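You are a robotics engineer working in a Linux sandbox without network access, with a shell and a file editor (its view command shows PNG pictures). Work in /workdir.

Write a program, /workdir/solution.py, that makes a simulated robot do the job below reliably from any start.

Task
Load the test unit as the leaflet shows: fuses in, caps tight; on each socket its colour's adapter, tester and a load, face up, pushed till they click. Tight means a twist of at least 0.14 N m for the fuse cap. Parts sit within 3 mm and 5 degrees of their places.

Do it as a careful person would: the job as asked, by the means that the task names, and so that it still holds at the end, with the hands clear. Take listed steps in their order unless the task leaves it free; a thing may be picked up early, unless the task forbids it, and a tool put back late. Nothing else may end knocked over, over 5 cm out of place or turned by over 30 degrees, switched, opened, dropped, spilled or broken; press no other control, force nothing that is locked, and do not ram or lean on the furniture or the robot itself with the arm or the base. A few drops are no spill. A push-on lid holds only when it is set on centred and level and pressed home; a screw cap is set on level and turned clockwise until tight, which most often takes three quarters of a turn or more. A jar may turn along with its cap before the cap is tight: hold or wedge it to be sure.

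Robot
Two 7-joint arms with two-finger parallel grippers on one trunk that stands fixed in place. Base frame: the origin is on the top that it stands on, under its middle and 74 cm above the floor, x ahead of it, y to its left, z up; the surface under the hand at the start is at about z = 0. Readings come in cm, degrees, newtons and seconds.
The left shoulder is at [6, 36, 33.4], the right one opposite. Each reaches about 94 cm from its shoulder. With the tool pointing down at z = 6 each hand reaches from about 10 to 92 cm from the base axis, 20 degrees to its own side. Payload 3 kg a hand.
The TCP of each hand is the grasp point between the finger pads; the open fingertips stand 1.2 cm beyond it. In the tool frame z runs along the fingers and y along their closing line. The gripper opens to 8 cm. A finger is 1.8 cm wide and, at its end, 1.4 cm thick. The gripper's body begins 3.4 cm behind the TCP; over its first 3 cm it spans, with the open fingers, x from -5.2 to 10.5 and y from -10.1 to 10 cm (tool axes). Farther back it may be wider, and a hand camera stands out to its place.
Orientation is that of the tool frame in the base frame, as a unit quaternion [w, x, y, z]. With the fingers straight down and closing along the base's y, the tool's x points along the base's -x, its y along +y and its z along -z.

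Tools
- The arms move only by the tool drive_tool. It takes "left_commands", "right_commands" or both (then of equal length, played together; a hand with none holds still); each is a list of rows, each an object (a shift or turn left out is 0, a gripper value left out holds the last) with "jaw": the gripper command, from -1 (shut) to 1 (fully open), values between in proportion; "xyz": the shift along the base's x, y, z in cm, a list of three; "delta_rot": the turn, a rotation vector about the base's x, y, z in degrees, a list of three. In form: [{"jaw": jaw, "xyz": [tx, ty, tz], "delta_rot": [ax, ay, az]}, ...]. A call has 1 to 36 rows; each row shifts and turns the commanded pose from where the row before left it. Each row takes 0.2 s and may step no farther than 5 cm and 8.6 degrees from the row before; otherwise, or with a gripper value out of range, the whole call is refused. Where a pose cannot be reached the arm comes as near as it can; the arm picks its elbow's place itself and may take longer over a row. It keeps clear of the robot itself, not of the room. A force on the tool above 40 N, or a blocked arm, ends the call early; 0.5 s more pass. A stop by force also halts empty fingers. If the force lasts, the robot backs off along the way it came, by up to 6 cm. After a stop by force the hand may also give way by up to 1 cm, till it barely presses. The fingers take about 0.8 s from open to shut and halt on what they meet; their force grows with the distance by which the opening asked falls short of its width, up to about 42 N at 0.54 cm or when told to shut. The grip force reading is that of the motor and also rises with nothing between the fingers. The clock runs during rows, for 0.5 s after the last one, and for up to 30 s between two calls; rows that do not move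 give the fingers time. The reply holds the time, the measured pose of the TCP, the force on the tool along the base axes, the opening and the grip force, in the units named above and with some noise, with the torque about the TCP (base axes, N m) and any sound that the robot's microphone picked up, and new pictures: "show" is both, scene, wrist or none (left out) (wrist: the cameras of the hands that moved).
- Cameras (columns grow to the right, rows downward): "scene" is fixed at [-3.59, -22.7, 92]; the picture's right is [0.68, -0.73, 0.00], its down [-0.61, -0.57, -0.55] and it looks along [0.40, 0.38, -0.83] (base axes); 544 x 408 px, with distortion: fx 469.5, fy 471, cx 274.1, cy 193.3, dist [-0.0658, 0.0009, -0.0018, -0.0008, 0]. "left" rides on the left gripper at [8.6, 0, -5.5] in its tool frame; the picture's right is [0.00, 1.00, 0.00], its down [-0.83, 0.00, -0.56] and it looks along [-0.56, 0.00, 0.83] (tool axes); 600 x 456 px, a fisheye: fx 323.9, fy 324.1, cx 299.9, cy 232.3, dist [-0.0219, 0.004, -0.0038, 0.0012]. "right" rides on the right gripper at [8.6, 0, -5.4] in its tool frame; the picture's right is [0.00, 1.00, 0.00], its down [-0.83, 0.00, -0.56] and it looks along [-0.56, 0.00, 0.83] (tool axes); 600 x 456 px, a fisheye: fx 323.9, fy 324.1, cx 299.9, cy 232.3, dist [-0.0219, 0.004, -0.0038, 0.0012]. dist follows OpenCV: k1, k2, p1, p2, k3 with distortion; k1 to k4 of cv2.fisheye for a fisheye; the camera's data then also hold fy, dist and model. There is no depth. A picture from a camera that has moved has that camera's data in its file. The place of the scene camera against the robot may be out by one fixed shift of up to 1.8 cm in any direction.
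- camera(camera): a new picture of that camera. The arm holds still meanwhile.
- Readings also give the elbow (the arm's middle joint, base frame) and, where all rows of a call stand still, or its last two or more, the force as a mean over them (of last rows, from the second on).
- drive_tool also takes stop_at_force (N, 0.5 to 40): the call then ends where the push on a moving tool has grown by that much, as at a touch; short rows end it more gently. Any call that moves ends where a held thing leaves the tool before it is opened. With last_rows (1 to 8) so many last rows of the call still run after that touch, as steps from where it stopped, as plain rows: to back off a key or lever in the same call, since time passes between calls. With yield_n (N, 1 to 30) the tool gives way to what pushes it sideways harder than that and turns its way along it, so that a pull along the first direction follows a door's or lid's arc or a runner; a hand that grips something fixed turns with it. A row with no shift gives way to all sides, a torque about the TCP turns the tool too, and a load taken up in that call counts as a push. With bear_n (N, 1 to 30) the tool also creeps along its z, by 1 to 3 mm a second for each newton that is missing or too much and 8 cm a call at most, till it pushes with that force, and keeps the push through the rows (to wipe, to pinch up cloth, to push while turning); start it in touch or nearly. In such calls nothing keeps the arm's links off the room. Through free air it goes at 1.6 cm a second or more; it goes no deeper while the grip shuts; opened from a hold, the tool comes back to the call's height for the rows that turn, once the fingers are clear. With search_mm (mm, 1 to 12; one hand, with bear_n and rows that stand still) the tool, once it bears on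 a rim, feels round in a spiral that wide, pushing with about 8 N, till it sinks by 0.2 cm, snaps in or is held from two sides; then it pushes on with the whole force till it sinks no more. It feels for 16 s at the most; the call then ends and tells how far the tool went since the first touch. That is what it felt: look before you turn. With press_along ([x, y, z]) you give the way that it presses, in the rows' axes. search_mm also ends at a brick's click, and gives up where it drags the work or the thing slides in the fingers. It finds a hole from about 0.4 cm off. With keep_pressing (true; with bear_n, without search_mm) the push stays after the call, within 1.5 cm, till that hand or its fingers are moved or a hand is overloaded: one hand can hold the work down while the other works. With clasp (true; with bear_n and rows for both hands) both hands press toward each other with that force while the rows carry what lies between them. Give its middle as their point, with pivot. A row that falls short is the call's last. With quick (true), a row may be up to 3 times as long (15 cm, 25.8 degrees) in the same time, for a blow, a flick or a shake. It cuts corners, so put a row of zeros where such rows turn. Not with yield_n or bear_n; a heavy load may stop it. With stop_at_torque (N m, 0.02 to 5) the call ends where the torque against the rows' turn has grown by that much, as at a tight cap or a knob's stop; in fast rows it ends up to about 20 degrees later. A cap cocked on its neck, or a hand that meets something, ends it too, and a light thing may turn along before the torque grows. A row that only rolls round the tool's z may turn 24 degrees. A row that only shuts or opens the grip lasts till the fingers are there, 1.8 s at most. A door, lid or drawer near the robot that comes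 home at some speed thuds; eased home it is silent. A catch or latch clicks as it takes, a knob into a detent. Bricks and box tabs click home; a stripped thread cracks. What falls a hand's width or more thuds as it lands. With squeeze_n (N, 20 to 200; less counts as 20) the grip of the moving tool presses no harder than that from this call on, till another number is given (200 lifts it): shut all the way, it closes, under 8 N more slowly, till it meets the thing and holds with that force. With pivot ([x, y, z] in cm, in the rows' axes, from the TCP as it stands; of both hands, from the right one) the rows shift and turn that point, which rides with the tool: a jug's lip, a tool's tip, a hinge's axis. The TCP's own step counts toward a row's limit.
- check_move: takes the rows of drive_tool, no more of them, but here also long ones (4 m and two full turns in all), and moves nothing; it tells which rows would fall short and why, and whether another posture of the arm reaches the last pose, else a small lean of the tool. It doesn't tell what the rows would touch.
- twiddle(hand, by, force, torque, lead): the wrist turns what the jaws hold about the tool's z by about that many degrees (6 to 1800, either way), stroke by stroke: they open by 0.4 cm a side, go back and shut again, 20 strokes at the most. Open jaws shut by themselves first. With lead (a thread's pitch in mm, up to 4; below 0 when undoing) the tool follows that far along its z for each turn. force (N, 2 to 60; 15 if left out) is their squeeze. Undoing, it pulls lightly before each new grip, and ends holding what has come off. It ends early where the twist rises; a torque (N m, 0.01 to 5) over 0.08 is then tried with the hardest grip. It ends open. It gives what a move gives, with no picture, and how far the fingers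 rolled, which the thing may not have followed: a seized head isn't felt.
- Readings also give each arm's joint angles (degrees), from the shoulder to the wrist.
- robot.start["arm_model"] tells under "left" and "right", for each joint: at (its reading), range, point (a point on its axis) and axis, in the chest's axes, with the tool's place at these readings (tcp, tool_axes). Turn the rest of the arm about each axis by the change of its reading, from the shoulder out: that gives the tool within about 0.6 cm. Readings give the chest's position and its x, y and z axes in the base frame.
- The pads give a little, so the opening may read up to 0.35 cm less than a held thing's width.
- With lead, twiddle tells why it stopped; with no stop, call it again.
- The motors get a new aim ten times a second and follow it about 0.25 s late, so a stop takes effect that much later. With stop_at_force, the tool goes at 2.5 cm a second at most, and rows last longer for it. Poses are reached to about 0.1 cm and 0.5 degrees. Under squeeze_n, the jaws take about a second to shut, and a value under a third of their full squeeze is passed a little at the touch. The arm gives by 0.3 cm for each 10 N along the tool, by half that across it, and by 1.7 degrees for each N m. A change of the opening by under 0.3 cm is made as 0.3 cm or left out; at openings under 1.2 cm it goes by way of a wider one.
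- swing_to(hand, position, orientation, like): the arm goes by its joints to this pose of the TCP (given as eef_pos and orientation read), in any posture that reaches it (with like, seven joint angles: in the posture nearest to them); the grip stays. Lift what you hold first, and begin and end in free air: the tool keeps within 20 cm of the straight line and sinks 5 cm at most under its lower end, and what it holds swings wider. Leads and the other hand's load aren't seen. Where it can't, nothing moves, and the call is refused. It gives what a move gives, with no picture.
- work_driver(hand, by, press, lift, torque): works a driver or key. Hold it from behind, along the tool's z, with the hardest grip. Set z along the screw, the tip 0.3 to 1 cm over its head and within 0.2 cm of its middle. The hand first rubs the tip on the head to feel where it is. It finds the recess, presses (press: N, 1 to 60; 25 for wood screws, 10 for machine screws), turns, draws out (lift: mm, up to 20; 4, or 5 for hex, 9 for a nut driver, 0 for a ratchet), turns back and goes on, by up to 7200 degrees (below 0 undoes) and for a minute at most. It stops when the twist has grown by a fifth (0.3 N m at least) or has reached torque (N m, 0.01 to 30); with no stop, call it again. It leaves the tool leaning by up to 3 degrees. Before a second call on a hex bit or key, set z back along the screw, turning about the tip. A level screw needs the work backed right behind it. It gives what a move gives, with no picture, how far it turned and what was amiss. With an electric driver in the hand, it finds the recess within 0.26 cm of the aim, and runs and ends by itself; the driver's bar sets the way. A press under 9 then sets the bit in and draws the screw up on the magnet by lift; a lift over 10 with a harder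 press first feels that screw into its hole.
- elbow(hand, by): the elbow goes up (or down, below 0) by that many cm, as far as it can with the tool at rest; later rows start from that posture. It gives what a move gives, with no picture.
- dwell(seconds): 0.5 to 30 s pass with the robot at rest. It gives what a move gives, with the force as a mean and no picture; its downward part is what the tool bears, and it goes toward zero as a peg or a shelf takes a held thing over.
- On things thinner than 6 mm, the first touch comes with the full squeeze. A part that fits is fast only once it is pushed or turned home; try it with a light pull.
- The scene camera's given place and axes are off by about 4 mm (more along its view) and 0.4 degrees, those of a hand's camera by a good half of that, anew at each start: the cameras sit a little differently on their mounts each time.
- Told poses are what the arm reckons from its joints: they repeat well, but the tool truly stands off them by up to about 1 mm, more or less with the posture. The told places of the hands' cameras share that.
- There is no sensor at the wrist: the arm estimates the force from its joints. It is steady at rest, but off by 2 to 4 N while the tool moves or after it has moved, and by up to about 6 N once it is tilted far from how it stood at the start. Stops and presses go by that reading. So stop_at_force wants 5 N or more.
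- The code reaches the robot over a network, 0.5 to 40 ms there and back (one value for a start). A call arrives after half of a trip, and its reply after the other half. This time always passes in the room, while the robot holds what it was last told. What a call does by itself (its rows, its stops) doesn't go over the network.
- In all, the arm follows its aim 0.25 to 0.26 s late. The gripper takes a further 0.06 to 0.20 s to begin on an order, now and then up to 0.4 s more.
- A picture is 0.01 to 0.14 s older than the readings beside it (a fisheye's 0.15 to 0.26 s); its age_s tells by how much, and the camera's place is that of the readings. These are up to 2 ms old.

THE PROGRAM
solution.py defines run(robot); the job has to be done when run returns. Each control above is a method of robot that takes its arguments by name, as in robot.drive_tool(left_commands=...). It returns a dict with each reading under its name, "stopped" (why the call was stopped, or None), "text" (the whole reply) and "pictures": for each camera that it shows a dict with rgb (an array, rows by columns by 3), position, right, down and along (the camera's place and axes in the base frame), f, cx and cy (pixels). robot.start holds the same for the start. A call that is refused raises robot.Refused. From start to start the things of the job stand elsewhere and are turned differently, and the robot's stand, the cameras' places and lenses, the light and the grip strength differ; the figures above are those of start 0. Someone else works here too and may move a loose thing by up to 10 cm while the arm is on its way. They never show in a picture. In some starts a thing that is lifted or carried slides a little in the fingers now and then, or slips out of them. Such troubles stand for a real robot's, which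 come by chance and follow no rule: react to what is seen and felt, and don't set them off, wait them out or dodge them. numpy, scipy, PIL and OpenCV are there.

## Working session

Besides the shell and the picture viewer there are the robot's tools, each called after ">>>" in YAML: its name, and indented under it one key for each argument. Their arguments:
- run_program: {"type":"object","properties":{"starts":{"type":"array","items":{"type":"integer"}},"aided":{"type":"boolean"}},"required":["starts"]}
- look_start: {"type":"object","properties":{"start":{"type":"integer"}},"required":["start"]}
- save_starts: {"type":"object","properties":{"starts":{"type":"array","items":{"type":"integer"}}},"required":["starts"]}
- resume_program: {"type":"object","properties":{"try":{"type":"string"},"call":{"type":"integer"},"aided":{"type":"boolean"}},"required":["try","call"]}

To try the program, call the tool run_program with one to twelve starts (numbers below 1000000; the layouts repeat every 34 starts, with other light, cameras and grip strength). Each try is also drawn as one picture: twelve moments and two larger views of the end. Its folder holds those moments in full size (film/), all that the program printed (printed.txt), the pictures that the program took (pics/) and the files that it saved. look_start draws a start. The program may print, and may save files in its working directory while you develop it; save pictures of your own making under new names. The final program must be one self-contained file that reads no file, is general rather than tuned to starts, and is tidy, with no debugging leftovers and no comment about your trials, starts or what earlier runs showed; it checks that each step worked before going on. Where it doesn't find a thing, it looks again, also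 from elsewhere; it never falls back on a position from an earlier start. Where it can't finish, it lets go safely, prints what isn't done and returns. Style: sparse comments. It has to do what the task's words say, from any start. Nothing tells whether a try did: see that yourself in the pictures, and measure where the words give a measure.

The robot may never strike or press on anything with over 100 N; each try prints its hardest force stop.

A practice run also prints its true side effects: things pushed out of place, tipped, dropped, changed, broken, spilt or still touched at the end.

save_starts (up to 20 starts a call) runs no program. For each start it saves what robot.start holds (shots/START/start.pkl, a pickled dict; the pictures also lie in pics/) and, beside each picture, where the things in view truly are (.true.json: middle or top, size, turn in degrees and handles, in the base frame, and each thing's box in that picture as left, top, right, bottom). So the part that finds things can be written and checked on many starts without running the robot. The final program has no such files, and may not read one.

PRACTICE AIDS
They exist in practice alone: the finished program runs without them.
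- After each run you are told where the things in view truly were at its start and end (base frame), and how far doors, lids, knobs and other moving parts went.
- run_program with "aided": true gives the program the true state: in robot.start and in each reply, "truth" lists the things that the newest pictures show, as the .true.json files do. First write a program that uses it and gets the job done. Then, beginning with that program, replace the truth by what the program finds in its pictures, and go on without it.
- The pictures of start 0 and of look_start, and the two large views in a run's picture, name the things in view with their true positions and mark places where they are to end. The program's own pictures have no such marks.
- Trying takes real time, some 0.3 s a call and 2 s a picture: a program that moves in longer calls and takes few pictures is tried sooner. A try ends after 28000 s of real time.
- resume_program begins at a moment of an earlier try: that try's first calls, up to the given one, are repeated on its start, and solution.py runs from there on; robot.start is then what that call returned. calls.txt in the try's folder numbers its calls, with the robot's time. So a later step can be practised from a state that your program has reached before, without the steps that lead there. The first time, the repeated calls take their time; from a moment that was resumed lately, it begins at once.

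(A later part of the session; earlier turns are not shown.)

```bash
cd /workdir && cat src/a_head.py src/b_view.py src/c_shape.py
```

```text
"""Loads the adapter test unit: fuses, caps, adapters, testers and loads, in that order.

Lengths are in cm and angles in degrees. A tool pose is (x, y, z, yaw, pitch, bank). With all angles
0 the fingers point down and close along y; pitch leans the wrist away from the hand's camera, bank to the side.
"""
import collections
import copy
import functools
import itertools
import math

import cv2
import numpy as np
from scipy import ndimage
from scipy.spatial.transform import Rotation, Slerp

COLOURS = ("red", "yellow", "green", "blue")
HUES = {"red": (357, 14), "yellow": (48, 13), "green": (135, 35), "blue": (222, 20), "gold": (41, 12)}
DOWN = np.diag([-1.0, 1.0, -1.0])
CAMERA_IN_TOOL = np.array([8.6, 0.0, -5.45])
WRIST = 21.0

# The unit's frame lies on the table, under the middle of the row of socket faces; x points into it.
CHANNEL_Y = (11.25, 3.75, -3.75, -11.25)
PORT_Z = 3.18
HOLDER_X = 4.7
HOLDER_Z = 6.48


class Failed(Exception):
    pass


def turn(axis, degrees):
    c, s = math.cos(math.radians(degrees)), math.sin(math.radians(degrees))
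    return np.array({"x": [[1, 0, 0], [0, c, -s], [0, s, c]], "y": [[c, 0, s], [0, 1, 0], [-s, 0, c]],
                     "z": [[c, -s, 0], [s, c, 0], [0, 0, 1]]}[axis])


def wrap(degrees, period=360):
    return (degrees + period / 2) % period - period / 2


def ramp(value, low, high):
    return np.clip((value - low) / (high - low), 0, 1)


def unit_vector(v):
    return v / (np.linalg.norm(v, axis=-1, keepdims=True) + 1e-12)


def grid(*axes):
    return np.stack(np.meshgrid(*axes, indexing="ij"), -1)


class Frame:
    """A rigid pose; calling it maps local points to the parent's axes."""

    def __init__(self, origin=(0, 0, 0), axes=np.eye(3)):
        self.origin, self.axes = np.array(origin, float), np.array(axes, float)

    @staticmethod
    def flat(x, y, z=0.0, yaw=0.0):
        return Frame((x, y, z), turn("z", yaw))

    @staticmethod
    def tool(pose):
        return Frame(pose[:3], turn("z", pose[3]) @ turn("y", pose[4]) @ turn("x", pose[5]) @ DOWN)

    def __call__(self, points):
        return np.asarray(points) @ self.axes.T + self.origin

    def __matmul__(self, other):
        return Frame(self(other.origin), self.axes @ other.axes)

    def inverse(self):
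        return Frame(-self.origin @ self.axes, self.axes.T)

    def local(self, points):
        return (np.asarray(points) - self.origin) @ self.axes

    def nudged(self, step):
        return self @ Frame(step[:3], Rotation.from_rotvec(step[3:6], degrees=True).as_matrix())

    @property
    def yaw(self):
        return np.degrees(np.arctan2(self.axes[1, 0], self.axes[0, 0]))

    @property
    def tilt(self):
        return np.degrees(np.arccos(np.clip(self.axes[2, 2], -1, 1)))


class View:
    """A picture, white-balanced, with its camera and a mask of the pixels that the hand leaves free."""

    def __init__(self, picture, opening=8.0, mount=Frame()):
        self.told = Frame(picture["position"], np.transpose([picture[k] for k in ("right", "down", "along")]))
        self.camera = self.told @ mount
        self.focal = np.array([picture["f"], picture["fy"]])
        self.centre = np.array([picture["cx"], picture["cy"]])
        self.dist = picture["dist"]
        self.fisheye = picture["model"] == "fisheye"
        rgb = picture["rgb"].astype(np.float32)
        self.free = self.hand_mask(rgb.shape[:2], opening)
        table = self.pixel(grid(np.arange(8, 62), np.arange(-70, 70), [0])[:, :, 0])
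        table = self.sample(rgb, table)[self.sees(table)]
        table = table[(np.ptp(table, axis=1) < 0.3 * table.max(1)) & (table.min(1) > 40)]
        if len(table) > 50:
            rgb *= 140 / np.median(table.mean(1)) / np.median(table / table.mean(1, keepdims=True), 0)
        self.rgb = cv2.GaussianBlur(rgb, (0, 0), 0.6)
        self.maps = {}

    def pixel(self, points, camera=None):
        return self.lens((camera or self.camera).local(points))

    def lens(self, points):
        k, xy, depth = self.dist, points[..., :2], points[..., 2]
        radius = np.sqrt(xy[..., 0] ** 2 + xy[..., 1] ** 2) + 1e-9
        if self.fisheye:
            a = np.arctan2(radius, depth)
            scale = a * (1 + a * a * (k[0] + a * a * (k[1] + a * a * (k[2] + a * a * k[3])))) / radius
        else:
            a = np.minimum(radius / np.maximum(depth, 1e-3), 1.5)
            scale = a * (1 + a * a * (k[0] + a * a * k[1])) / radius
        return xy * scale[..., None] * self.focal + self.centre

    def hand_mask(self, shape, opening):
        """2 where the hand leaves the view free, 1 at the fingers and 0 elsewhere."""
        free = np.full(shape, 2, np.uint8)
        if self.fisheye:
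            camera = Frame(CAMERA_IN_TOOL, turn("y", -34.25) @ turn("z", 90))
            for low, high in hand_boxes(opening)[:4]:
                box = grid(*[np.linspace(a - 0.1, b + 0.1, 7) for a, b in zip(low, high)]).reshape(-1, 3)
                cv2.fillConvexPoly(free, cv2.convexHull(self.pixel(box, camera).astype(np.int32)), 1)
            edge = self.pixel(np.linspace((1.5, -14, -3.3), (1.5, 14, -3.3), 30), camera)
            cv2.fillPoly(free, [np.vstack([edge, [[900, 900], [-300, 900]]]).astype(np.int32)], 0)
            rows, columns = np.indices(shape)
            free[np.hypot(columns - self.centre[0], rows - self.centre[1]) > 335] = 0
        free[[0, 1, -2, -1]] = free[:, [0, 1, -2, -1]] = 0
        return free

    def sees(self, pixels, level=2):
        return self.sample(self.free, pixels) >= level

    def colour(self, name):
        """How much each pixel has the named colour, from 0 to 255."""
        if not self.maps:
            hue, saturation, value = cv2.split(cv2.cvtColor(self.rgb, cv2.COLOR_RGB2HSV))
            saturation *= value / (value + 8)
            maps = {key: ramp(saturation, 0.3, 0.5) * ramp(abs(wrap(hue - middle)), 1.5 * width, width)
                    for key, (middle, width) in HUES.items()}
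            maps["dark"] = ramp(value, 120, 45) * ramp(saturation, 0.5, 0.35)
            grey = cv2.GaussianBlur(self.rgb.mean(2), (0, 0), 1)
            around = np.min([cv2.dilate(grey, cv2.circle(np.zeros((2 * r + 1,) * 2, np.uint8), (r, r), r, 1))
                             for r in (7, 10, 13)], 0)
            maps["glint"] = ramp(grey / (around + 1), 1.0, 1.15) * ramp(saturation, 0.3, 0.2) * ramp(grey, 80, 120)
            around = np.float32(cv2.medianBlur(np.uint8(grey.clip(0, 255)), 27))
            maps["plain"] = ramp(value, 40, 60) * ramp(saturation, 0.35, 0.22)
            maps["speck"] = ramp(abs(grey - around) / (around + 20), 0.03, 0.15) * maps["plain"]
            maps["bare"] = ramp(saturation, 0.2, 0.12) * ramp(abs(value - 130), 60, 45) * (1 - maps["speck"])
            self.maps = {key: np.uint8(255 * image) for key, image in maps.items()}
        return self.maps[name]

    @staticmethod
    def sample(image, pixels):
        if not pixels.size:
            return np.zeros(pixels.shape[:-1] + image.shape[2:], image.dtype)
        flat = np.float32(pixels).reshape(-1, pixels.shape[-2], 2)
        return cv2.remap(image, flat, None, cv2.INTER_LINEAR).reshape(pixels.shape[:-1] + image.shape[2:])


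def hand_boxes(opening):
    """The hand as boxes (low and high corner) in tool axes: fingers, body, block and camera."""
    half, boxes = opening / 2, []
    for side in (-1, 1):
        for inner, outer, back, front, x in ((0, 1.4, -1.0, 1.2, 0.9), (0.8, 2.6, -3.4, -1.0, 1.1)):
            ys = sorted((side * (half + inner), side * (half + outer)))
            boxes.append(((-x, ys[0], back), (x, ys[1], front)))
    return boxes + [((-1.6, -10.1, -5.4), (1.6, 10.1, -3.4)), ((-2.6, -10.1, -10.4), (2.6, 10.1, -5.4)),
                    ((-5.2, -1.5, -9.0), (-2.6, 1.5, -4.8)), ((7.0, -1.5, -8.2), (11.0, 1.5, -4.1)),
                    ((2.6, -1.5, -9.4), (7.0, 1.5, -6.6))]


def plan_view(views, name, points):
    """The mean of a colour map over the views that see the given points; near views count more."""
    total, weights = 0, 1e-3
    for view in views:
        pixels = view.pixel(points)
        weight = np.float32(view.sees(pixels) * (900 / ((points - view.camera.origin) ** 2).sum(-1)) ** 1.5)
        total, weights = total + view.sample(view.colour(name), pixels) * weight, weights + weight
    return total / (255 * weights)


def stamp(boxes, yaw, cell):
    """A kernel that takes the weighted means over boxes (weight, x0, x1, y0, y1), turned by yaw."""
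    n = int(max(np.hypot(max(-x0, x1), max(-y0, y1)) for _, x0, x1, y0, y1 in boxes) / cell) + 1
    x, y = np.moveaxis(grid(*[np.arange(-n, n + 1) * cell] * 2) @ turn("z", yaw)[:2, :2], -1, 0)
    kernel = np.zeros(x.shape, np.float32)
    for weight, x0, x1, y0, y1 in boxes:
        inside = ramp(np.minimum.reduce([x - x0, x1 - x, y - y0, y1 - y]), -cell / 2, cell / 2)
        kernel += weight * inside / inside.sum()
    return kernel


# The colour patch on each socket and the label behind each holder: x from, x to, half width, height.
UNIT_MARKS = ((0.22, 1.66, 2.485, 5.32), (6.56, 7.94, 2.82, 5.82))


def find_unit(views):
    """A score up to 1 and the unit's rough frame, from its eight colour marks."""
    cell, best = 0.4, (0, None)
    xs, ys = np.arange(20, 75, cell), np.arange(-70, 70, cell)
    layers = [[plan_view(views, name, grid(xs, ys, [z])[:, :, 0]) for name in COLOURS] for *_, z in UNIT_MARKS]
    for yaw in range(-30, 31, 3):
        score = 0
        for maps, (x0, x1, half, _) in zip(layers, UNIT_MARKS):
            for layer, y in zip(maps, CHANNEL_Y):
                boxes = [(1, x0, x1, y - half, y + half), (-0.5, x1 + 0.6, x1 + 2.4, y - half, y + half),
                         (-0.5, x0 - 2.4, x0 - 0.6, y - half, y + half)]
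                score = score + ramp(cv2.filter2D(layer, -1, stamp(boxes, yaw, cell)), 0, 1) / 8
        i, j = np.unravel_index(score.argmax(), score.shape)
        if score[i, j] > best[0]:
            best = (score[i, j], Frame.flat(xs[i], ys[j], 0, yaw))
    return best


# What is larger inside an outline than outside, as weights of red, green and blue; "any" has no sign.
SIGNALS = {"red": (1, -0.5, -0.5), "yellow": (0.5, 0.5, -1), "green": (-0.5, 1, -0.5), "blue": (-0.5, -0.5, 1),
           "gold": (0.7, 0.3, -1), "dark": (-0.33,) * 3, "pale": (0.33,) * 3, "any": (0.33,) * 3}


class Shape:
    """Points on a thing's edges. An edge shows when just one of the two faces beside it is turned to the camera."""

    def __init__(self):
        self.samples, self.signless = np.zeros((0, 6, 3)), np.zeros(0, bool)

    def edge(self, a, b, faces, inside, signal, at=None):
        a, b = np.array(a, float), np.array(b, float)
        count = max(1, round(np.linalg.norm(b - a) / 0.3))
        at = np.linspace(0, 1, count + 2)[1:-1] if at is None else at
        rows = [(a + t * (b - a), unit_vector(b - a), *faces, inside, SIGNALS[signal]) for t in at]
        self.samples = np.concatenate([self.samples, rows])
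        self.signless = np.r_[self.signless, [signal == "any"] * len(rows)]
        return self

    def mark(self, low, high, normal, signal, sign=1):
        """A flat rectangle on a face; with sign -1 the signal lies round it."""
        first, second = np.flatnonzero(np.equal(normal, 0))
        corners = np.array([low, low, high, high], float)
        corners[1, first], corners[3, first] = high[first], low[first]
        for a, b in zip(corners, np.roll(corners, -1, 0)):
            middle = (a + b) / 2
            self.edge(a, b, (normal, (0, 0, 0)), middle + sign * (corners.mean(0) - middle), signal)
        return self

    def prism(self, section, axis, low, high, signal, ends=("solid", "solid")):
        """A convex body along an axis. An end is solid, a border to another colour, or left out."""
        along, ring = np.eye(3)[axis], np.insert(section, axis, 0, 1)
        after = np.roll(ring, -1, 0)
        normals = unit_vector(np.cross(after - ring, along))
        normals *= np.sign((normals * ring).sum(1))[:, None]
        middle = along * (low + high) / 2
        for a, b, before, normal in zip(ring, after, np.roll(normals, 1, 0), normals):
            self.edge(a + low * along, a + high * along, (before, normal), middle, signal)
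            for end, place, sign in zip(ends, (low, high), (-1, 1)):
                if end:
                    face, inside = (sign * along, middle) if end == "solid" else ((0, 0, 0), (a + b) / 2 + middle)
                    self.edge(a + place * along, b + place * along, (normal, face), inside, signal)
        return self

    def turned(self, axes):
        shape = copy.copy(self)
        shape.samples = np.concatenate([self.samples[:, :5] @ axes.T, self.samples[:, 5:]], 1)
        return shape

    def match(self, view, frame, reach, level):
        """Looks across each edge that should show for the step in the picture that belongs to it."""
        points, tangents, first, second, inside, weights = np.moveaxis(self.samples, 1, 0)
        sight = frame.local((0, 0, 0)) - points
        pixels = view.lens(frame(points))
        shows = (((first * sight).sum(1) > 0) != ((second * sight).sum(1) > 0)) & view.sees(pixels, level)
        points, pixels, weights, signless = points[shows], pixels[shows], weights[shows], self.signless[shows]
        across = unit_vector(view.lens(frame(points + 0.01 * tangents[shows])) - pixels)[:, ::-1] * (1, -1)
        across *= np.where(((view.lens(frame(inside[shows])) - pixels) * across).sum(1) < 0, -1, 1)[:, None]
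        offsets = np.arange(-reach - 1.5, reach + 1.6, 0.5)
        line = view.sample(view.rgb, pixels[:, None] + offsets[:, None] * across[:, None])
        signal, light = (line * weights[:, None]).sum(2), line.mean(2)
        step = signal[:, 4:] - signal[:, :-4]
        step[signless] = abs(step[signless])
        before, peak, after, offsets = step[:, :-2], step[:, 1:-1], step[:, 2:], offsets[3:-3]
        contrast = peak / (light[:, 3:-3] + 25) * ((peak >= before) & (peak > after))
        best = np.arange(len(points)), (np.sqrt(contrast.clip(0)) / (1 + (offsets / reach) ** 2)).argmax(1)
        before, peak, after = before[best], peak[best], after[best]
        offset = offsets[best[1]] + 0.25 * (before - after) / np.minimum(before - 2 * peak + after, -1e-6)
        trust = ramp(contrast[best], 0.015, 0.06)
        return points, across, pixels + (offset * (trust > 0))[:, None] * across, trust


def fit(shape, views, place, spread, reaches=(6, 3, 2), level=2, start=None):
    """Fits a shape's edges to the views. place(step, view) is its frame in the camera's axes.

    Returns the step, which is expected to lie within the spread, and the share of edges that were found.
    """
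    step, spread = np.zeros(len(spread)) if start is None else np.array(start, float), np.array(spread, float)
    for reach in reaches:
        found = [shape.match(view, place(step, view), reach, level) for view in views]
        trust = np.concatenate([match[3] for match in found])
        if len(trust) < 12:
            return step, 0.0

        def misses(step):
            return np.concatenate([((view.lens(place(step, view)(points)) - target) * across).sum(1)
                                   for view, (points, across, target, _) in zip(views, found)])

        miss = misses(step)
        slopes = np.transpose([(misses(step + 1e-3 * d) - miss) * 1e3 for d in np.diag(spread)])
        change = np.zeros(len(step))
        for _ in range(5):
            weighted = slopes.T * trust / (1 + ((miss + slopes @ change) / (0.3 * reach)) ** 2) / 2
            change = -np.linalg.solve(weighted @ slopes + np.eye(len(step)), weighted @ miss + step / spread)
        step = step + change * spread
    return step, float(np.mean(trust * ramp(abs(miss + slopes @ change), 1.6, 0.8)))


def rounded(half_width, half_height, radius):
    angles = np.radians(np.arange(4)[:, None] * 90 + np.linspace(0, 90, 4 if radius else 1)).ravel()
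    middles = np.repeat([(1, 1), (-1, 1), (-1, -1), (1, -1)], len(angles) // 4, 0)
    return middles * (half_width - radius, half_height - radius) + radius * np.c_[np.cos(angles), np.sin(angles)]


def circle(radius):
    angles = np.radians(np.arange(0, 360, 15))
    return radius * np.c_[np.cos(angles), np.sin(angles)]


def unit_shape(channels=range(4)):
    shape = Shape()
    for channel, (x0, x1, half, z) in itertools.product(channels, UNIT_MARKS):
        y = CHANNEL_Y[channel]
        shape.mark((x0, y - half, z), (x1, y + half, z), (0, 0, 1), COLOURS[channel])
    return shape


def pad_shape():
    shape = Shape()
    for side in (-1, 1):
        inner, outer = 4.1 * side, 4.97 * side
        corners = [(-1.07, inner, -0.43), (-1.07, outer, -0.43), (0.9, outer, -0.43), (0.9, outer, 0.98),
                   (0.9, inner, 0.98)]
        for a, b in zip(corners, corners[1:]):
            shape.edge(a, b, ((1, 0, 0), (0, 0, 0)), (0.9, inner, -0.2), "dark", np.linspace(0.2, 0.8, 6))
    return shape


def calibrate(views, unit):
    """The unit's frame, the error of the camera's mount and the support for both.

    The open finger pads tell where the camera sits; the unit, seen from several sides, tells how it is turned.
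    """
    def pads(step, view):
        return view.told.nudged(step).inverse() @ view.tool

    def camera(step, view):
        return view.tool.nudged([0, 0, 0, *step[4:]]) @ pads(seat, view).inverse()

    def marks(step, view):
        return camera(step, view).inverse() @ unit.nudged([*step[:3], 0, 0, step[3]])

    shape, spread = pad_shape(), (0.25, 0.25, 0.35, 0.2, 0.2, 0.2)
    tries = [fit(shape, views[::3], pads, spread, (10, 6, 4), 1, np.r_[offset * (0.4, 0.4, 0.7), 0, 0, 0])
             for offset in grid(*[(-1, 0, 1)] * 3).reshape(-1, 3)]
    seat, sure = fit(shape, views, pads, spread, (4, 3), 1, max(tries, key=lambda found: found[1])[0])
    step, support = fit(unit_shape(), views, marks, (1, 1, 0.03, 2, 0.2, 0.2, 0.03), (14, 8, 4, 3, 2))
    mount = views[0].told.inverse() @ camera(step, views[0])
    return Frame.flat(*unit(step[:3])[:2], 0, unit.yaw + step[3]), mount, min(sure, support)


def fit_flat(shape, views, frame, spread=(0.5, 0.5, 0.1, 10), reaches=(6, 3, 2), level=2):
    """Fits a thing that stands level, by x, y, z and yaw."""
    def moved(step):
        return frame.nudged([*step[:3], 0, 0, step[3]])

    step, support = fit(shape, views, lambda step, view: view.camera.inverse() @ moved(step), spread, reaches, level)
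    return moved(step), support
```

```bash
cd /workdir && cat t74.py; echo ------; cat t75.py; echo ------; cat t77.py; echo -----; cat full.py devtail.py; echo ----; cat e8.py; echo ---; cat t68.py; cat lg.py
```

```text
from t72 import *
def feat(v):
    L=np.log(v.rgb+25); out=[]
    for im,k in((L.sum(2),1),(L[...,0]-L[...,2],6),(2*L[...,1]-L[...,0]-L[...,2],4)):
        s=np.dstack([cv2.Sobel(im,-1,1,0),cv2.Sobel(im,-1,0,1)])*k
        out.append(s/np.sqrt((s**2).sum(2,keepdims=True)+1))
    return out
def shifts(e,a,b,mode):
    part=Part(e['kind'],e['colour'],Frame()); hold=e['hold'].copy(); hold[[1,3,5]]=0
    P=skin(*part.size,.4); res=[]
    fa,fb=feat(a),feat(b)
    for sel,grow in(((P[:,0]>-1.8)&(P[:,2]>part.size[1][2]-.01),mode[0]),(P[:,0]<-2.5,-3)):
        body=b.tool(Frame.tool(hold).local(P[sel]))
        mask=cv2.fillConvexPoly(np.zeros_like(b.free),cv2.convexHull(np.int32(b.pixel(body))),1)
        mask=(cv2.dilate if grow>0 else cv2.erode)(mask,np.ones((2*abs(grow)+1,1 if grow>0 else 7)))
        mask=(mask&(b.free==2))[30:-30,30:-30]
        m=sum(cv2.matchTemplate(fb[c][150:,100:500],(fa[c][30:-30,30:-30]*mask[...,None])[150:,100:440],cv2.TM_CCORR) for c in mode[1])
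        s=np.subtract(np.unravel_index(m.argmax(),m.shape),30); res.append((s,m[29:32,29:32].max()/m.max()))
    return res
if __name__=='__main__':
  R=[]
  for e in D:
    a,b=V(e['va']),V(e['vb'])
    R.append((e['kind'],[shifts(e,a,b,m) for m in((3,(0,)),(3,(0,1,2)))],e['run'],e['b'],e['hand'],e['tb'] and e['tb'][0],e['probes'],e['snap']))
  for r in R:
    if max(np.hypot(*s) for m in r[1] for s,_ in m)>2.3 or (r[5] and abs(r[5]-90)>1): print(r[0],' | '.join(' '.join('%s%.2f'%x for x in m) for m in r[1]),*r[2:])
------
from t74 import *
R=[]
for e in D:
    a,b=V(e['va']),V(e['vb'])
    R.append((e['kind'],shifts(e,a,b,(3,(0,1,2))),e['run'],e['b'],e['hand'],e['tb'] and e['tb'][0],e['probes'],e['snap']))
for r in R:
    if not min(q for s,q in r[1])>.93 or (r[5] and abs(r[5]-90)>1): print(r[0],' '.join('%s%.2f'%x for x in r[1]),*r[2:])
------
from ld import *
R=[]
for run,i,u,ch,v,t,txt in pickle.load(open('det/insp.pkl','rb')):
    v.rgb=np.float32(v.rgb)
    seen,sup=fit_flat(unit_shape(range(max(0,ch-1),min(4,ch+2))),[v],u,(0.15,0.15,0.1,0.3),(8,4,3,2))
    home=seen@Frame((-10.55,CHANNEL_Y[ch],PORT_Z)); p=Part('load',None,home)
    def place(step,view): return view.camera.inverse()@home.nudged((step[0],step[1],0,0,0,step[2]))@Frame((7,0,0)).nudged((0,0,0,0,step[3],0))@Frame((-7,0,0))
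    s,q=max((fit(p.shape,[v],place,(.4,.1,1,2),(10,6,4,3,2),2,(0,0,0,a)) for a in(0,-4)),key=lambda r:r[1])
    R.append((t and t[0][2],t and t[1],s[0],s[3]*.15,q,run,i,txt))
for z in sorted({r[0] for r in R if r[0]}):
    S=np.array([r[2:5] for r in R if r[0]==z]); print(z,len(S),np.percentile(S,[0,10,50,90,100],axis=0).T.round(2).tolist())
for r in R:
    if r[4]<.6 or r[3]<-.3 or (r[0] and r[0]<2.95): print(r[0],r[1],np.array(r[2:5]),*r[5:])
-----
main=_run


import pickle as _pk, time as _tm
np.set_printoptions(precision=2, suppress=True, linewidth=220)
class Recorder:
    def __init__(s, robot):
        s.r = robot; s.start = robot.start; s.Refused = robot.Refused; s.f = open('rec.pkl', 'wb'); s.n = 0; s.last = robot.start; s.t0 = _tm.time()
        s.put('start', {}, robot.start)
    def put(s, name, k, reply):
        d = dict(reply)
        if d.get('pictures'):
            d['pictures'] = {c: dict(p, rgb=cv2.imencode('.png', p['rgb'], [cv2.IMWRITE_PNG_COMPRESSION, 1])[1]) for c, p in d['pictures'].items()}
        _pk.dump((name, k, d), s.f); s.f.flush()
    def __getattr__(s, name):
        def call(**k):
            s.n += 1
            try: reply = getattr(s.r, name)(**k)
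            except s.r.Refused as e:
                s.put(name, k, {'refused': str(e)}); note('REFUSED', name, e); raise
            s.put(name, k, reply)
            if 'time' in reply: s.last = reply
            odd = [l[:220] for l in reply.get('text', '').split('\n') if 'out of reach' in l or (l.startswith('stopped') and 'asked' not in l) or (l.startswith('heard') and 'snap' not in l)]
            if odd and name != 'check_move': note('ODD', odd)
            return reply
        return call

trace=[]; REC=[None]; LOG=open('log.txt','w') if __name__!='built' else None
def _f(a):
    if isinstance(a,(float,np.floating)): return '%.2f'%a
    if isinstance(a,(list,tuple)) and any(isinstance(x,str) for x in a): return ' / '.join(map(str,a))
    if isinstance(a,(np.ndarray,list,tuple)): return '['+' '.join(('%.2f'%x).rstrip('0').rstrip('.') for x in np.ravel(a))+']'
    return str(a)
def note(*a):
    r=REC[0]; LOG.write('%d %.0f '%(r.n,r.last.get('time',0))+' '.join(map(_f,a))+'\n'); LOG.flush()
_print=print
def print(*a):
    _print(*a); note('PRINT',*a)
_run=run
def run(robot):
    REC[0]=Recorder(robot); t0=_tm.process_time()
    try: main(REC[0])
    except Exception as e:
        import traceback; print('CRASH',repr(e),' < '.join('%s:%d'%(f.name,f.lineno) for f in traceback.extract_tb(e.__traceback__)[::-1]))
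    finally: print('end t=%s cpu=%.0f calls=%d'%(REC[0].last.get('time'),_tm.process_time()-t0,REC[0].n))
----
def main(robot):
    job=Job(robot); job.locate(); ch=1
    for kind in ('adapter','tester','load'):
        part,_=job.choose(kind,[ch]); job.bring(part,ch); job.secure(part,ch,True)
    home=job.plan.home('load',ch); arm=job.arm
    def st():
        T=sorted([t for t in arm.reply.get('truth') or [] if t['name'][:4] in('load','usb ','powe') and abs(t['centre'][1]-home.origin[1])<1 and t['centre'][2]>2.5],key=lambda t:t['centre'][0])
        return ' '.join('%.1f,%.1f/%d'%(t['centre'][0],t['centre'][2],t['tilt']) for t in T[:2])+' F%.0f,%.0f'%tuple(arm.read('wrist_force')[::2])
    hold,opening=job.take_again(part,home); part.frame=home
    for rep in range(2):
      for ease in (0,0.3):
        for sag in (0.05,0.13,0.2,0.3,0.45):
            job.go(tool_at(home,hold)+(0,0,-0.1,0,0,0),rest=1)
            job.shut(200); job.hold=hold
            job.bear(25,home.axes[:,0]); a=st()
            x=home.local(arm.frame.origin)[0]-hold[0]
            job.go(tool_at(home@Frame((x-ease,0,sag)),hold),rest=1); b=st()
            job.let_go(); note('EXP',ease,sag,a,'|',b,'|',st())
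    job.finish()
---
from t27 import *
import os
def chain(run,a,b,y):
    for i,(n,k,d) in enumerate(raw(run)):
        if a<=i<=b and 'time' in d:
            T=sorted([t for t in d.get('truth') or [] if t['name'][:4] in('load','usb ','powe') and abs(t['centre'][1]-y)<1 and t['centre'][2]>2.5],key=lambda t:t['centre'][0])
            h=[s for s in('left','right') if s+'_commands' in k]; h=h[0] if h else None
            print(i,[(t['centre'],t['tilt'],t['yaw']) for t in T], h and (d[h+'_eef_pos'],d[h+'_wrist_force'],d[h+'_moment'],d[h+'_grip_width']))
if __name__=='__main__':
    chain('043_start81',888,897,8.8); chain('043_start78',853,861,8.8)
import sys,re
# lg.py run from to [regex]
r=sys.argv[1]; a,b=int(sys.argv[2]),int(sys.argv[3]); pat=sys.argv[4] if len(sys.argv)>4 else '.'
for l in open('/workdir/runs/%s/log.txt'%r):
    n=int(l.split()[0])
    if a<=n<=b and re.search(pat,l): print(l.rstrip()[:230])
```

```bash
cd /workdir && cat src/d_parts.py src/e_room.py
```

```text
# Plugs lie along x with the origin in the front face; fuses and caps stand along z on their origin.
# size: the body as low and high corner. nose: the plug's length. grip: the TCP in the part's axes.
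Kind = collections.namedtuple("Kind", "size nose grip")
KINDS = {
    "fuse": Kind(((-0.5, -0.5, 0), (0.5, 0.5, 3.8)), 0, (0, 0, 3.4)),
    "cap": Kind(((-1.4, -1.4, 0), (1.4, 1.4, 2.8)), 0, (0, 0, 2.4)),
    "adapter": Kind(((-5.0, -2.2, -1.4), (0, 2.2, 1.4)), 1.6, (-3.3, 0, 0.5)),
    "tester": Kind(((-5.5, -1.2, -0.8), (0, 1.2, 0.8)), 1.2, (-3.5, 0, 0.6)),
    "load": Kind(((-4.0, -1.4, -1.0), (0, 1.4, 1.0)), 1.2, (-2.4, 0, 0.5)),
}
ROLLS = {"fuse": (0, -90), "cap": (0,), "adapter": (0, 90, 180), "tester": (0, 90, 180), "load": (0, 90, 180)}
PLAIN = {"adapter": 0.0095, "tester": 0.013, "load": 0.027}  # the most detail that a plug's back shows


@functools.cache
def part_shape(kind, colour, lying):
    shape, rear = Shape(), (-1, 0, 0)
    if kind == "fuse" and lying:
        shape.prism(circle(0.48), 2, 0.92, 2.88, "pale", ("border", "border"))
        shape.prism(circle(0.48), 2, 0, 0.92, "any", ("solid", None))
        return shape.prism(circle(0.48), 2, 2.88, 3.8, "any", (None, "solid"))
    if kind == "fuse":
        return shape.prism(circle(0.48), 2, 0, 3.75, "any")
    if kind == "cap":
        return shape.prism(circle(1.41), 2, 0, 2.7, "dark")
    if kind == "adapter":
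        section = rounded(2.155, 1.385, 0.42)
        shape.prism(section, 0, -3.73, 0, colour, ("border", "solid"))
        shape.prism(section, 0, -4.93, -3.73, "any", ("solid", None))
        return shape.mark((-4.93, -0.64, -0.16), (-4.93, 0.64, 0.25), rear, "dark")
    if kind == "tester":
        shape.prism(rounded(1.166, 0.765, 0.16), 0, -5.5, 0, colour)
        shape.mark((-4.34, -0.83, 0.765), (-0.96, 0.83, 0.765), (0, 0, 1), colour, -1)
        return shape.mark((-5.5, -0.63, -0.18), (-5.5, 0.63, 0.23), rear, colour, -1)
    return shape.prism(rounded(1.384, 0.975, 0), 0, -4.07, 0, "gold")


def lying_size(kind, roll):
    return tuple((x, z, y) if roll % 180 else (x, y, z) for x, y, z in KINDS[kind].size)


def skin(low, high, spacing):
    points = grid(*[np.linspace(a, b, int((b - a) / spacing) + 2) for a, b in zip(low, high)]).reshape(-1, 3)
    return points[((points == low) | (points == high)).any(1)]


def box_distance(points, frame, low, high, radius=0.0):
    """The signed distance to a box whose upright edges are rounded."""
    x, y, z = (abs(frame.local(points) - np.add(low, high) / 2) - np.subtract(high, low) / 2 + (radius, radius, 0)).T
    side = np.hypot(x.clip(0), y.clip(0)) + np.maximum(x, y).clip(None, 0) - radius
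    return np.hypot(side.clip(0), z.clip(0)) + np.maximum(side, z).clip(None, 0)


class Part:
    """A part in a level frame. One that has tumbled is rolled about that frame's x axis."""

    def __init__(self, kind, colour, frame, roll=0):
        self.kind, self.colour, self.frame, self.roll, self.score = kind, colour, frame, roll, 0.0
        _, self.nose, self.grip = KINDS[kind]

    @property
    def upright(self):
        """Whether it stands on its round end, so that its yaw doesn't matter."""
        return not (self.nose or self.roll)

    @property
    def size(self):
        return lying_size(self.kind, self.roll)

    @property
    def shape(self):
        return part_shape(self.kind, self.colour, self.roll != 0).turned(turn("x", self.roll))

    @property
    def centre(self):
        return np.mean(self.size, 0)

    @property
    def middle(self):
        return self.frame(self.centre)

    @property
    def points(self):
        """Points on its surface, in its own axes."""
        return skin(self.size[0], np.add(self.size[1], (self.nose, 0, 0)), 0.8)

    def distance(self, points):
        if not self.nose:
            return box_distance(points, self.frame, *self.size, self.size[1][0])
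        half = self.size[1][1] / 2
        return np.minimum(box_distance(points, self.frame, *self.size),
                          box_distance(points, self.frame, (0, -half, -0.3), (self.nose, half, 0.3)))

    def settled(self, yaw):
        """Puts the part on the table or on a sheet that lies there; an upright one gets the given yaw."""
        x, y, z = self.frame.origin
        floor = -self.size[0][2]
        self.frame = Frame.flat(x, y, np.clip(z, floor, floor + 0.2), yaw if self.upright else self.frame.yaw)
        return self

    def __str__(self):
        return f"{self.colour or ''} {self.kind}".strip()


def block(length, width, gap, weight):
    """A stamp for a filled rectangle with nothing round it."""
    x, y = length / 2, width / 2
    rim = [(-x, x, y + gap, y + gap + 0.7), (-x, x, -y - gap - 0.7, -y - gap),
           (x + gap, x + gap + 0.7, -y, y), (-x - gap - 0.7, -x - gap, -y, y)]
    return [(1, 0.2 - x, x - 0.2, 0.2 - y, y - 0.2)] + [(-weight / 4, *box) for box in rim]


def blobs(views, kind, colour, roll, xs, ys, cell):
    """Per place on the table, how much it looks like the middle of a part, and at which yaw."""
    def layer(name, *heights):
        return np.min([plan_view(views, name, grid(xs, ys, [z])[:, :, 0]) for z in heights], 0)

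    _, width, height = np.ptp(lying_size(kind, roll), axis=0)
    if kind == "fuse" and roll:
        image, boxes = layer("speck", 0.6), block(0.9, 3.8, 0.5, 0.9)
    elif kind == "fuse":
        image, boxes = layer("speck", 0.5, 1.2, 2.6, 3.4) + layer("glint", 3.8), block(0.9, 0.9, 0.5, 0.9)
    elif kind == "cap":
        image, boxes = layer("dark", 0.6, 2.6), block(2.3, 2.3, 0.35, 0.9)
    elif kind == "adapter":
        image, boxes = layer(colour, height + 0.1), block(3.7, width - 0.1, 0.4, 1.6)
    elif kind == "tester":
        display = [] if roll else [(-0.6, -1.25, 1.25, -0.5, 0.5)]
        image, boxes = layer(colour, height), block(5.7, width + 0.2, 0.4, 1.2) + display
    else:
        image, boxes = layer("gold", height - 0.4), block(4.0, width, 0.4, 1.6)
    scores = np.array([cv2.filter2D(image, -1, stamp(boxes, yaw, cell))
                       for yaw in range(0, 180 if KINDS[kind].nose or roll else 1, 10)])
    return scores.max(0), 10 * scores.argmax(0)


def shows_plug(views, part):
    """How well the tip of a USB plug shows in front of a part."""
    half, top = (0.22, 0.6) if part.roll % 180 else (0.6, 0.22)
    tip, corners = Shape(), [(0.5, -half, top), (1.2, -half, top), (1.2, half, top), (0.5, half, top)]
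    for a, b in zip(corners, corners[1:]):
        tip.edge(a, b, ((0, 0, 1), (0, 0, 0)), (0.8, 0, top), "any", (0.2, 0.4, 0.6, 0.8))
    return fit_flat(tip, views, part.frame, (0.1, 0.05, 0.05, 1), (2, 2))[1]


def shows_face(views, part, roll):
    """Above 0 if print, display or fins show where this roll puts a plug's face, below 0 if it is plain there."""
    frame, (_, half, top) = part.frame @ Frame(axes=turn("x", roll)), KINDS[part.kind].size[1]
    face = frame(grid(np.arange(-2.8, -0.6, 0.05), np.arange(0.6 - half, half - 0.6, 0.05), [top])[:, :, 0])
    total, weights = 0, 1e-6
    for view in views:
        pixels, sight = view.pixel(face), frame.local(view.camera.origin) - (-2, 0, top)
        image = view.sample(view.rgb, pixels)
        detail = (cv2.GaussianBlur(image, (0, 0), 1) - cv2.GaussianBlur(image, (0, 0), 3)) / (image.max(2).mean() + 40)
        weight = view.sees(pixels).all() * (max(0, unit_vector(sight)[2] - 0.25) * 100 / (sight @ sight)) ** 2
        total, weights = total + weight * math.log(detail.std() / PLAIN[part.kind] + 1e-3), weights + weight
    return total / weights


def likelier_roll(views, part):
    """Of the two rolls that give a plug the same outline, the one that its face speaks for."""
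    return max((part.roll, wrap(part.roll + 180)), key=lambda roll: shows_face(views, part, roll))


def shows_rod(views, frame):
    """How much a rod looks like a fuse: pale, warmer in tone than what lies beside it, and standing free."""
    marks = []
    for view in views:
        side = unit_vector(np.cross(view.camera.origin - frame.origin, frame.axes[:, 2]))
        axis = frame(np.outer(np.linspace(0.5, 3.5, 7), (0, 0, 1)))
        pixels = view.pixel(axis[:, None] + np.outer((-1.1, -0.85, -0.2, 0.2, 0.85, 1.1), side))
        left, rod, right = view.sample(view.rgb, pixels).reshape(7, 3, 2, 3).mean(2).transpose(1, 0, 2)
        warmth = [(strip[:, 0] - strip[:, 2]) / (strip.mean(1) + 20) for strip in (left, rod, right)]
        warm = ramp(warmth[1] - np.maximum(warmth[0], warmth[2]), 0, 0.04)
        alone = ramp(abs(left - right).mean(1) / (rod.mean(1) + 20), 0.25, 0.05)
        pale = view.sample(view.colour("plain"), pixels)[:, 2:4].mean(1) / 255
        marks += list(((warm + alone) / 2 + (pale - 1))[view.sees(pixels).all(1)])
    return np.mean(marks or [0])


def find_parts(views, kind, colour, roll, low, high):
    """The parts of a kind that lie between two corners of the table with this roll, likeliest first."""
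    cell, size = 0.25, lying_size(kind, roll)
    xs, ys = (np.arange(a, b, cell) for a, b in zip(low, high))
    strength, yaws = blobs(views, kind, colour, roll, xs, ys, cell)
    peaks = np.argwhere((strength == ndimage.maximum_filter(strength, 7)) & (strength > 0.08))
    peaks = sorted(peaks, key=lambda peak: -strength[tuple(peak)])[:{"fuse": 80, "cap": 40, "load": 8}.get(kind, 3)]
    found = []
    for i, j in peaks:
        place = np.array([xs[i], ys[j], -size[0][2]])
        near = [view for view in views if view.sees(view.pixel(place[None]))[0]]
        near = sorted(near, key=lambda view: np.linalg.norm(view.camera.origin - place))[:5]
        tries = []
        flips = range(0, 360, {"adapter": 90, "tester": 180, "load": 180}.get(kind, 360))
        slides = (0, -0.8, 0.8) if kind == "fuse" and roll and strength[i, j] > 0.3 else (0,)
        for flip, slide in itertools.product(flips, slides) if near else ():
            middle = (-1.85, 0, 0) if kind == "adapter" else np.mean(size, 0) * (1, 1, 0) + (0, slide, 0)
            part = Part(kind, colour, Frame.flat(*place, yaws[i, j] + flip) @ Frame(middle).inverse(), roll)
            part.frame, score = fit_flat(part.shape, near, part.frame, (0.5, 0.5, 0.1, 8),
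                                         (14, 9, 5, 3, 2) if kind == "cap" else (7, 4, 3, 2))
            if kind == "fuse":
                rod = part.frame @ Frame(axes=turn("x", roll))
                score = 0.6 * score + 0.4 * shows_rod(near, rod) + 0.1 * plan_view(near, "glint", rod([[0, 0, 3.8]]))[0]
            part.score = score * ramp(strength[i, j], -0.1, 0.2)
            tries.append((score + (shows_plug(near, part) if kind in ("tester", "load") else 0), part))
        found += [max(tries, key=lambda one: one[0])[1]] if tries else []
    parts = []
    for part in sorted(found, key=lambda part: -part.score):
        if all(np.linalg.norm(part.middle - other.middle) > 1.8 * size[1][1] for other in parts):
            parts.append(part)
    return parts


def height_map(views, xs, ys):
    """How high things stand on the table: at a thing's own height, its edges fall together in all views."""
    def sights(z):
        points = np.float32(grid(xs, ys, [z])[:, :, 0])
        for view in views:
            pixels, near = view.pixel(points), 1100 / ((points - view.camera.origin) ** 2).sum(-1)
            yield pixels, np.float32(cv2.erode(np.uint8(view.sees(pixels)), np.ones((3, 3))) * np.minimum(1, near ** 2))

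    levels, layers = np.arange(0, 13, 0.6), []
    best = [np.zeros(view.free.shape, np.float32) for view in views]
    for z in levels:
        seen, total, alone = list(sights(z)), 0, 0
        for view, (pixels, weight) in zip(views, seen):
            image = np.log(cv2.GaussianBlur(view.sample(view.rgb, pixels), (0, 0), 0.7) + 25)
            slope = np.dstack([cv2.Sobel(image, -1, 1, 0), cv2.Sobel(image, -1, 0, 1)])
            slope *= (weight / np.sqrt((slope ** 2).sum(2) + 1))[..., None]
            total, alone = total + slope, alone + (slope ** 2).sum(2)
        pairs = sum(weight for _, weight in seen) ** 2 - sum(weight ** 2 for _, weight in seen)
        layers.append(cv2.GaussianBlur(((total ** 2).sum(2) - alone) / (pairs + 0.3), (0, 0), 1))
        for image, (pixels, weight) in zip(best, seen):
            some = (weight > 0) & (layers[-1] > 0.1)
            np.maximum.at(image, tuple(np.int32(pixels[some] + 0.5).T[::-1]), layers[-1][some])
    best, height = [cv2.dilate(image, np.ones((3, 3))) for image in best], np.zeros(layers[0].shape)
    for z, layer in zip(levels, layers):
        seen = list(sights(z))
        rival = sum(weight * View.sample(image, pixels) for image, (pixels, weight) in zip(best, seen))
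        height[layer > np.maximum(0.35, 0.9 * rival / (sum(weight for _, weight in seen) + 1e-3))] = z
    return height


@functools.cache
def hand_points(opening):
    finger = skin((-0.9, 0, -3.4), (0.9, 1.4, 1.2), 0.4)
    finger[:, 1] += opening / 2 + 0.58 * (-0.6 - finger[:, 2]).clip(0)
    body = [skin(low, high, 0.8 if high[2] > -5 else 1.7) for low, high in hand_boxes(opening)[4:]]
    wrist = [np.insert(circle(4.8), 2, z, 1) for z in np.arange(-26, -10, 2)]
    return np.vstack([finger, finger * (1, -1, 1), *body, *wrist])


def risk(gaps):
    return np.sum(12 * np.exp(-gaps.clip(0) / 0.12) + 2 * np.exp(-gaps / 0.5) + 0.3 * np.exp(-gaps / 2))


class Room:
    """What the hand has to keep clear of: the parts, and a distance field of all that stays where it is."""
    CELL = np.array([0.35, 0.35, 0.7])

    def __init__(self, unit, arms):
        self.unit, self.loose, self.fitted = unit, [], {}
        self.low = unit.origin + (-48, -54, 0)
        self.xs, self.ys, self.zs = map(np.arange, self.low, unit.origin + (26, 54, 37), self.CELL)
        self.table = grid(self.xs, self.ys, [0]).reshape(-1, 3)
        slope = unit @ Frame((6.5, 0, 0), turn("y", 31))
        boxes = [(unit, (0, -13.95, 0), (2, 13.95, 5.35)), (unit, (2, -15.5, 0), (8.4, 15.5, 5.85)),  # the unit
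                 (unit, (9, -22.3, 0), (30, 22.3, 5.8)), (slope, (0, -21.7, 6.5), (30, 21.7, 37)),  # its leaflet
                 (slope, (0.9, -90, 0), (30, -38.7, 37)), (slope, (0.5, 43.7, 0), (30, 90, 37)),  # the stands beside it
                 (Frame(), (-6.5, -6.5, 0), (6.5, 6.5, 4), 6.5), (Frame(), (-4, -4, 0), (4, 4, 90), 4)]  # the post
        boxes += [(Frame.flat(*arm.shoulder[:2]), (-7.3, -7.3, 0), (7.3, 7.3, 40), 7.3) for arm in arms]
        self.fixed = np.array([np.float32(np.min([box_distance(self.table + (0, 0, z), *box) for box in boxes], 0))
                               for z in self.zs]).T.reshape(len(self.xs), len(self.ys), -1)
        self.field, self.bare = self.fixed.copy(), None

    @property
    def parts(self):
        return self.loose + list(self.fitted.values())

    def map_clutter(self, views):
        """Maps what stands on the table besides the known things, and how far the table is bare."""
        height = height_map(views, self.xs, self.ys)
        bare = plan_view(views, "bare", self.table.reshape(*height.shape, 3)) > 0.6
        known = self.fixed[:, :, 3] < 2.5
        for part in self.parts:
            known |= part.distance(self.table + (0, 0, part.middle[2])).reshape(bare.shape) < 1.2
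        self.bare = ndimage.distance_transform_edt(ndimage.binary_closing(bare | known, iterations=2), self.CELL[0])
        height[bare | known | (height < 1)] = 0
        for top, least in ((8, 150), (3.3, 40)):  # small, tall patches are mismatches
            patches = ndimage.label(height > top)[0]
            height[(patches > 0) & (np.bincount(patches.ravel())[patches] < least)] = 0
        height = ndimage.rank_filter(height, -5, 3)
        self.field[:] = self.fixed
        for top in np.unique(height)[1:]:
            beside = ndimage.distance_transform_edt(height < top, self.CELL[0]) - 0.5 - ramp(top, 3.3, 5)
            for level, z in enumerate(self.zs):
                distance = np.hypot(beside.clip(0), z - top - 0.2) if z > top + 0.2 else beside
                self.field[:, :, level] = np.minimum(self.field[:, :, level], distance)

    def has_place_for(self, part):
        """Whether a part that seems to be there would stand free of the unit and the other parts."""
        middle = part.middle[None]
        gap = ndimage.map_coordinates(self.fixed, self.cells(middle), order=1, mode="nearest")[0]
        gaps = [other.distance(middle * (1, 1, 0) + (0, 0, other.middle[2]))[0] for other in self.parts]
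        x, y, _ = self.unit.local(part.middle)
        at_sockets = part.kind == "fuse" and abs(x) < 1.7 and abs(y) < 15
        return (gap > 0 or at_sockets) and min(gaps, default=1) > 0.3

    def cells(self, points):
        return ((points - self.low) / self.CELL).T

    def clearance(self, points):
        return ndimage.map_coordinates(self.field, self.cells(points), order=1, mode="nearest")

    def is_clear(self, pose):
        return self.clearance(Frame.tool(pose)(hand_points(8.0))).min() > 1

    def gaps(self, points, parts):
        """The least distance of the points to the things that stay, and to each part that is near."""
        gaps, points = [self.clearance(points).min() - 0.1], points[points[:, 2] < 11]
        for part in parts if len(points) else ():
            near = abs(points - part.middle).max(1) < 6
            if near.any():
                gaps.append(part.distance(points[near]).min())
        return np.array(gaps)
```

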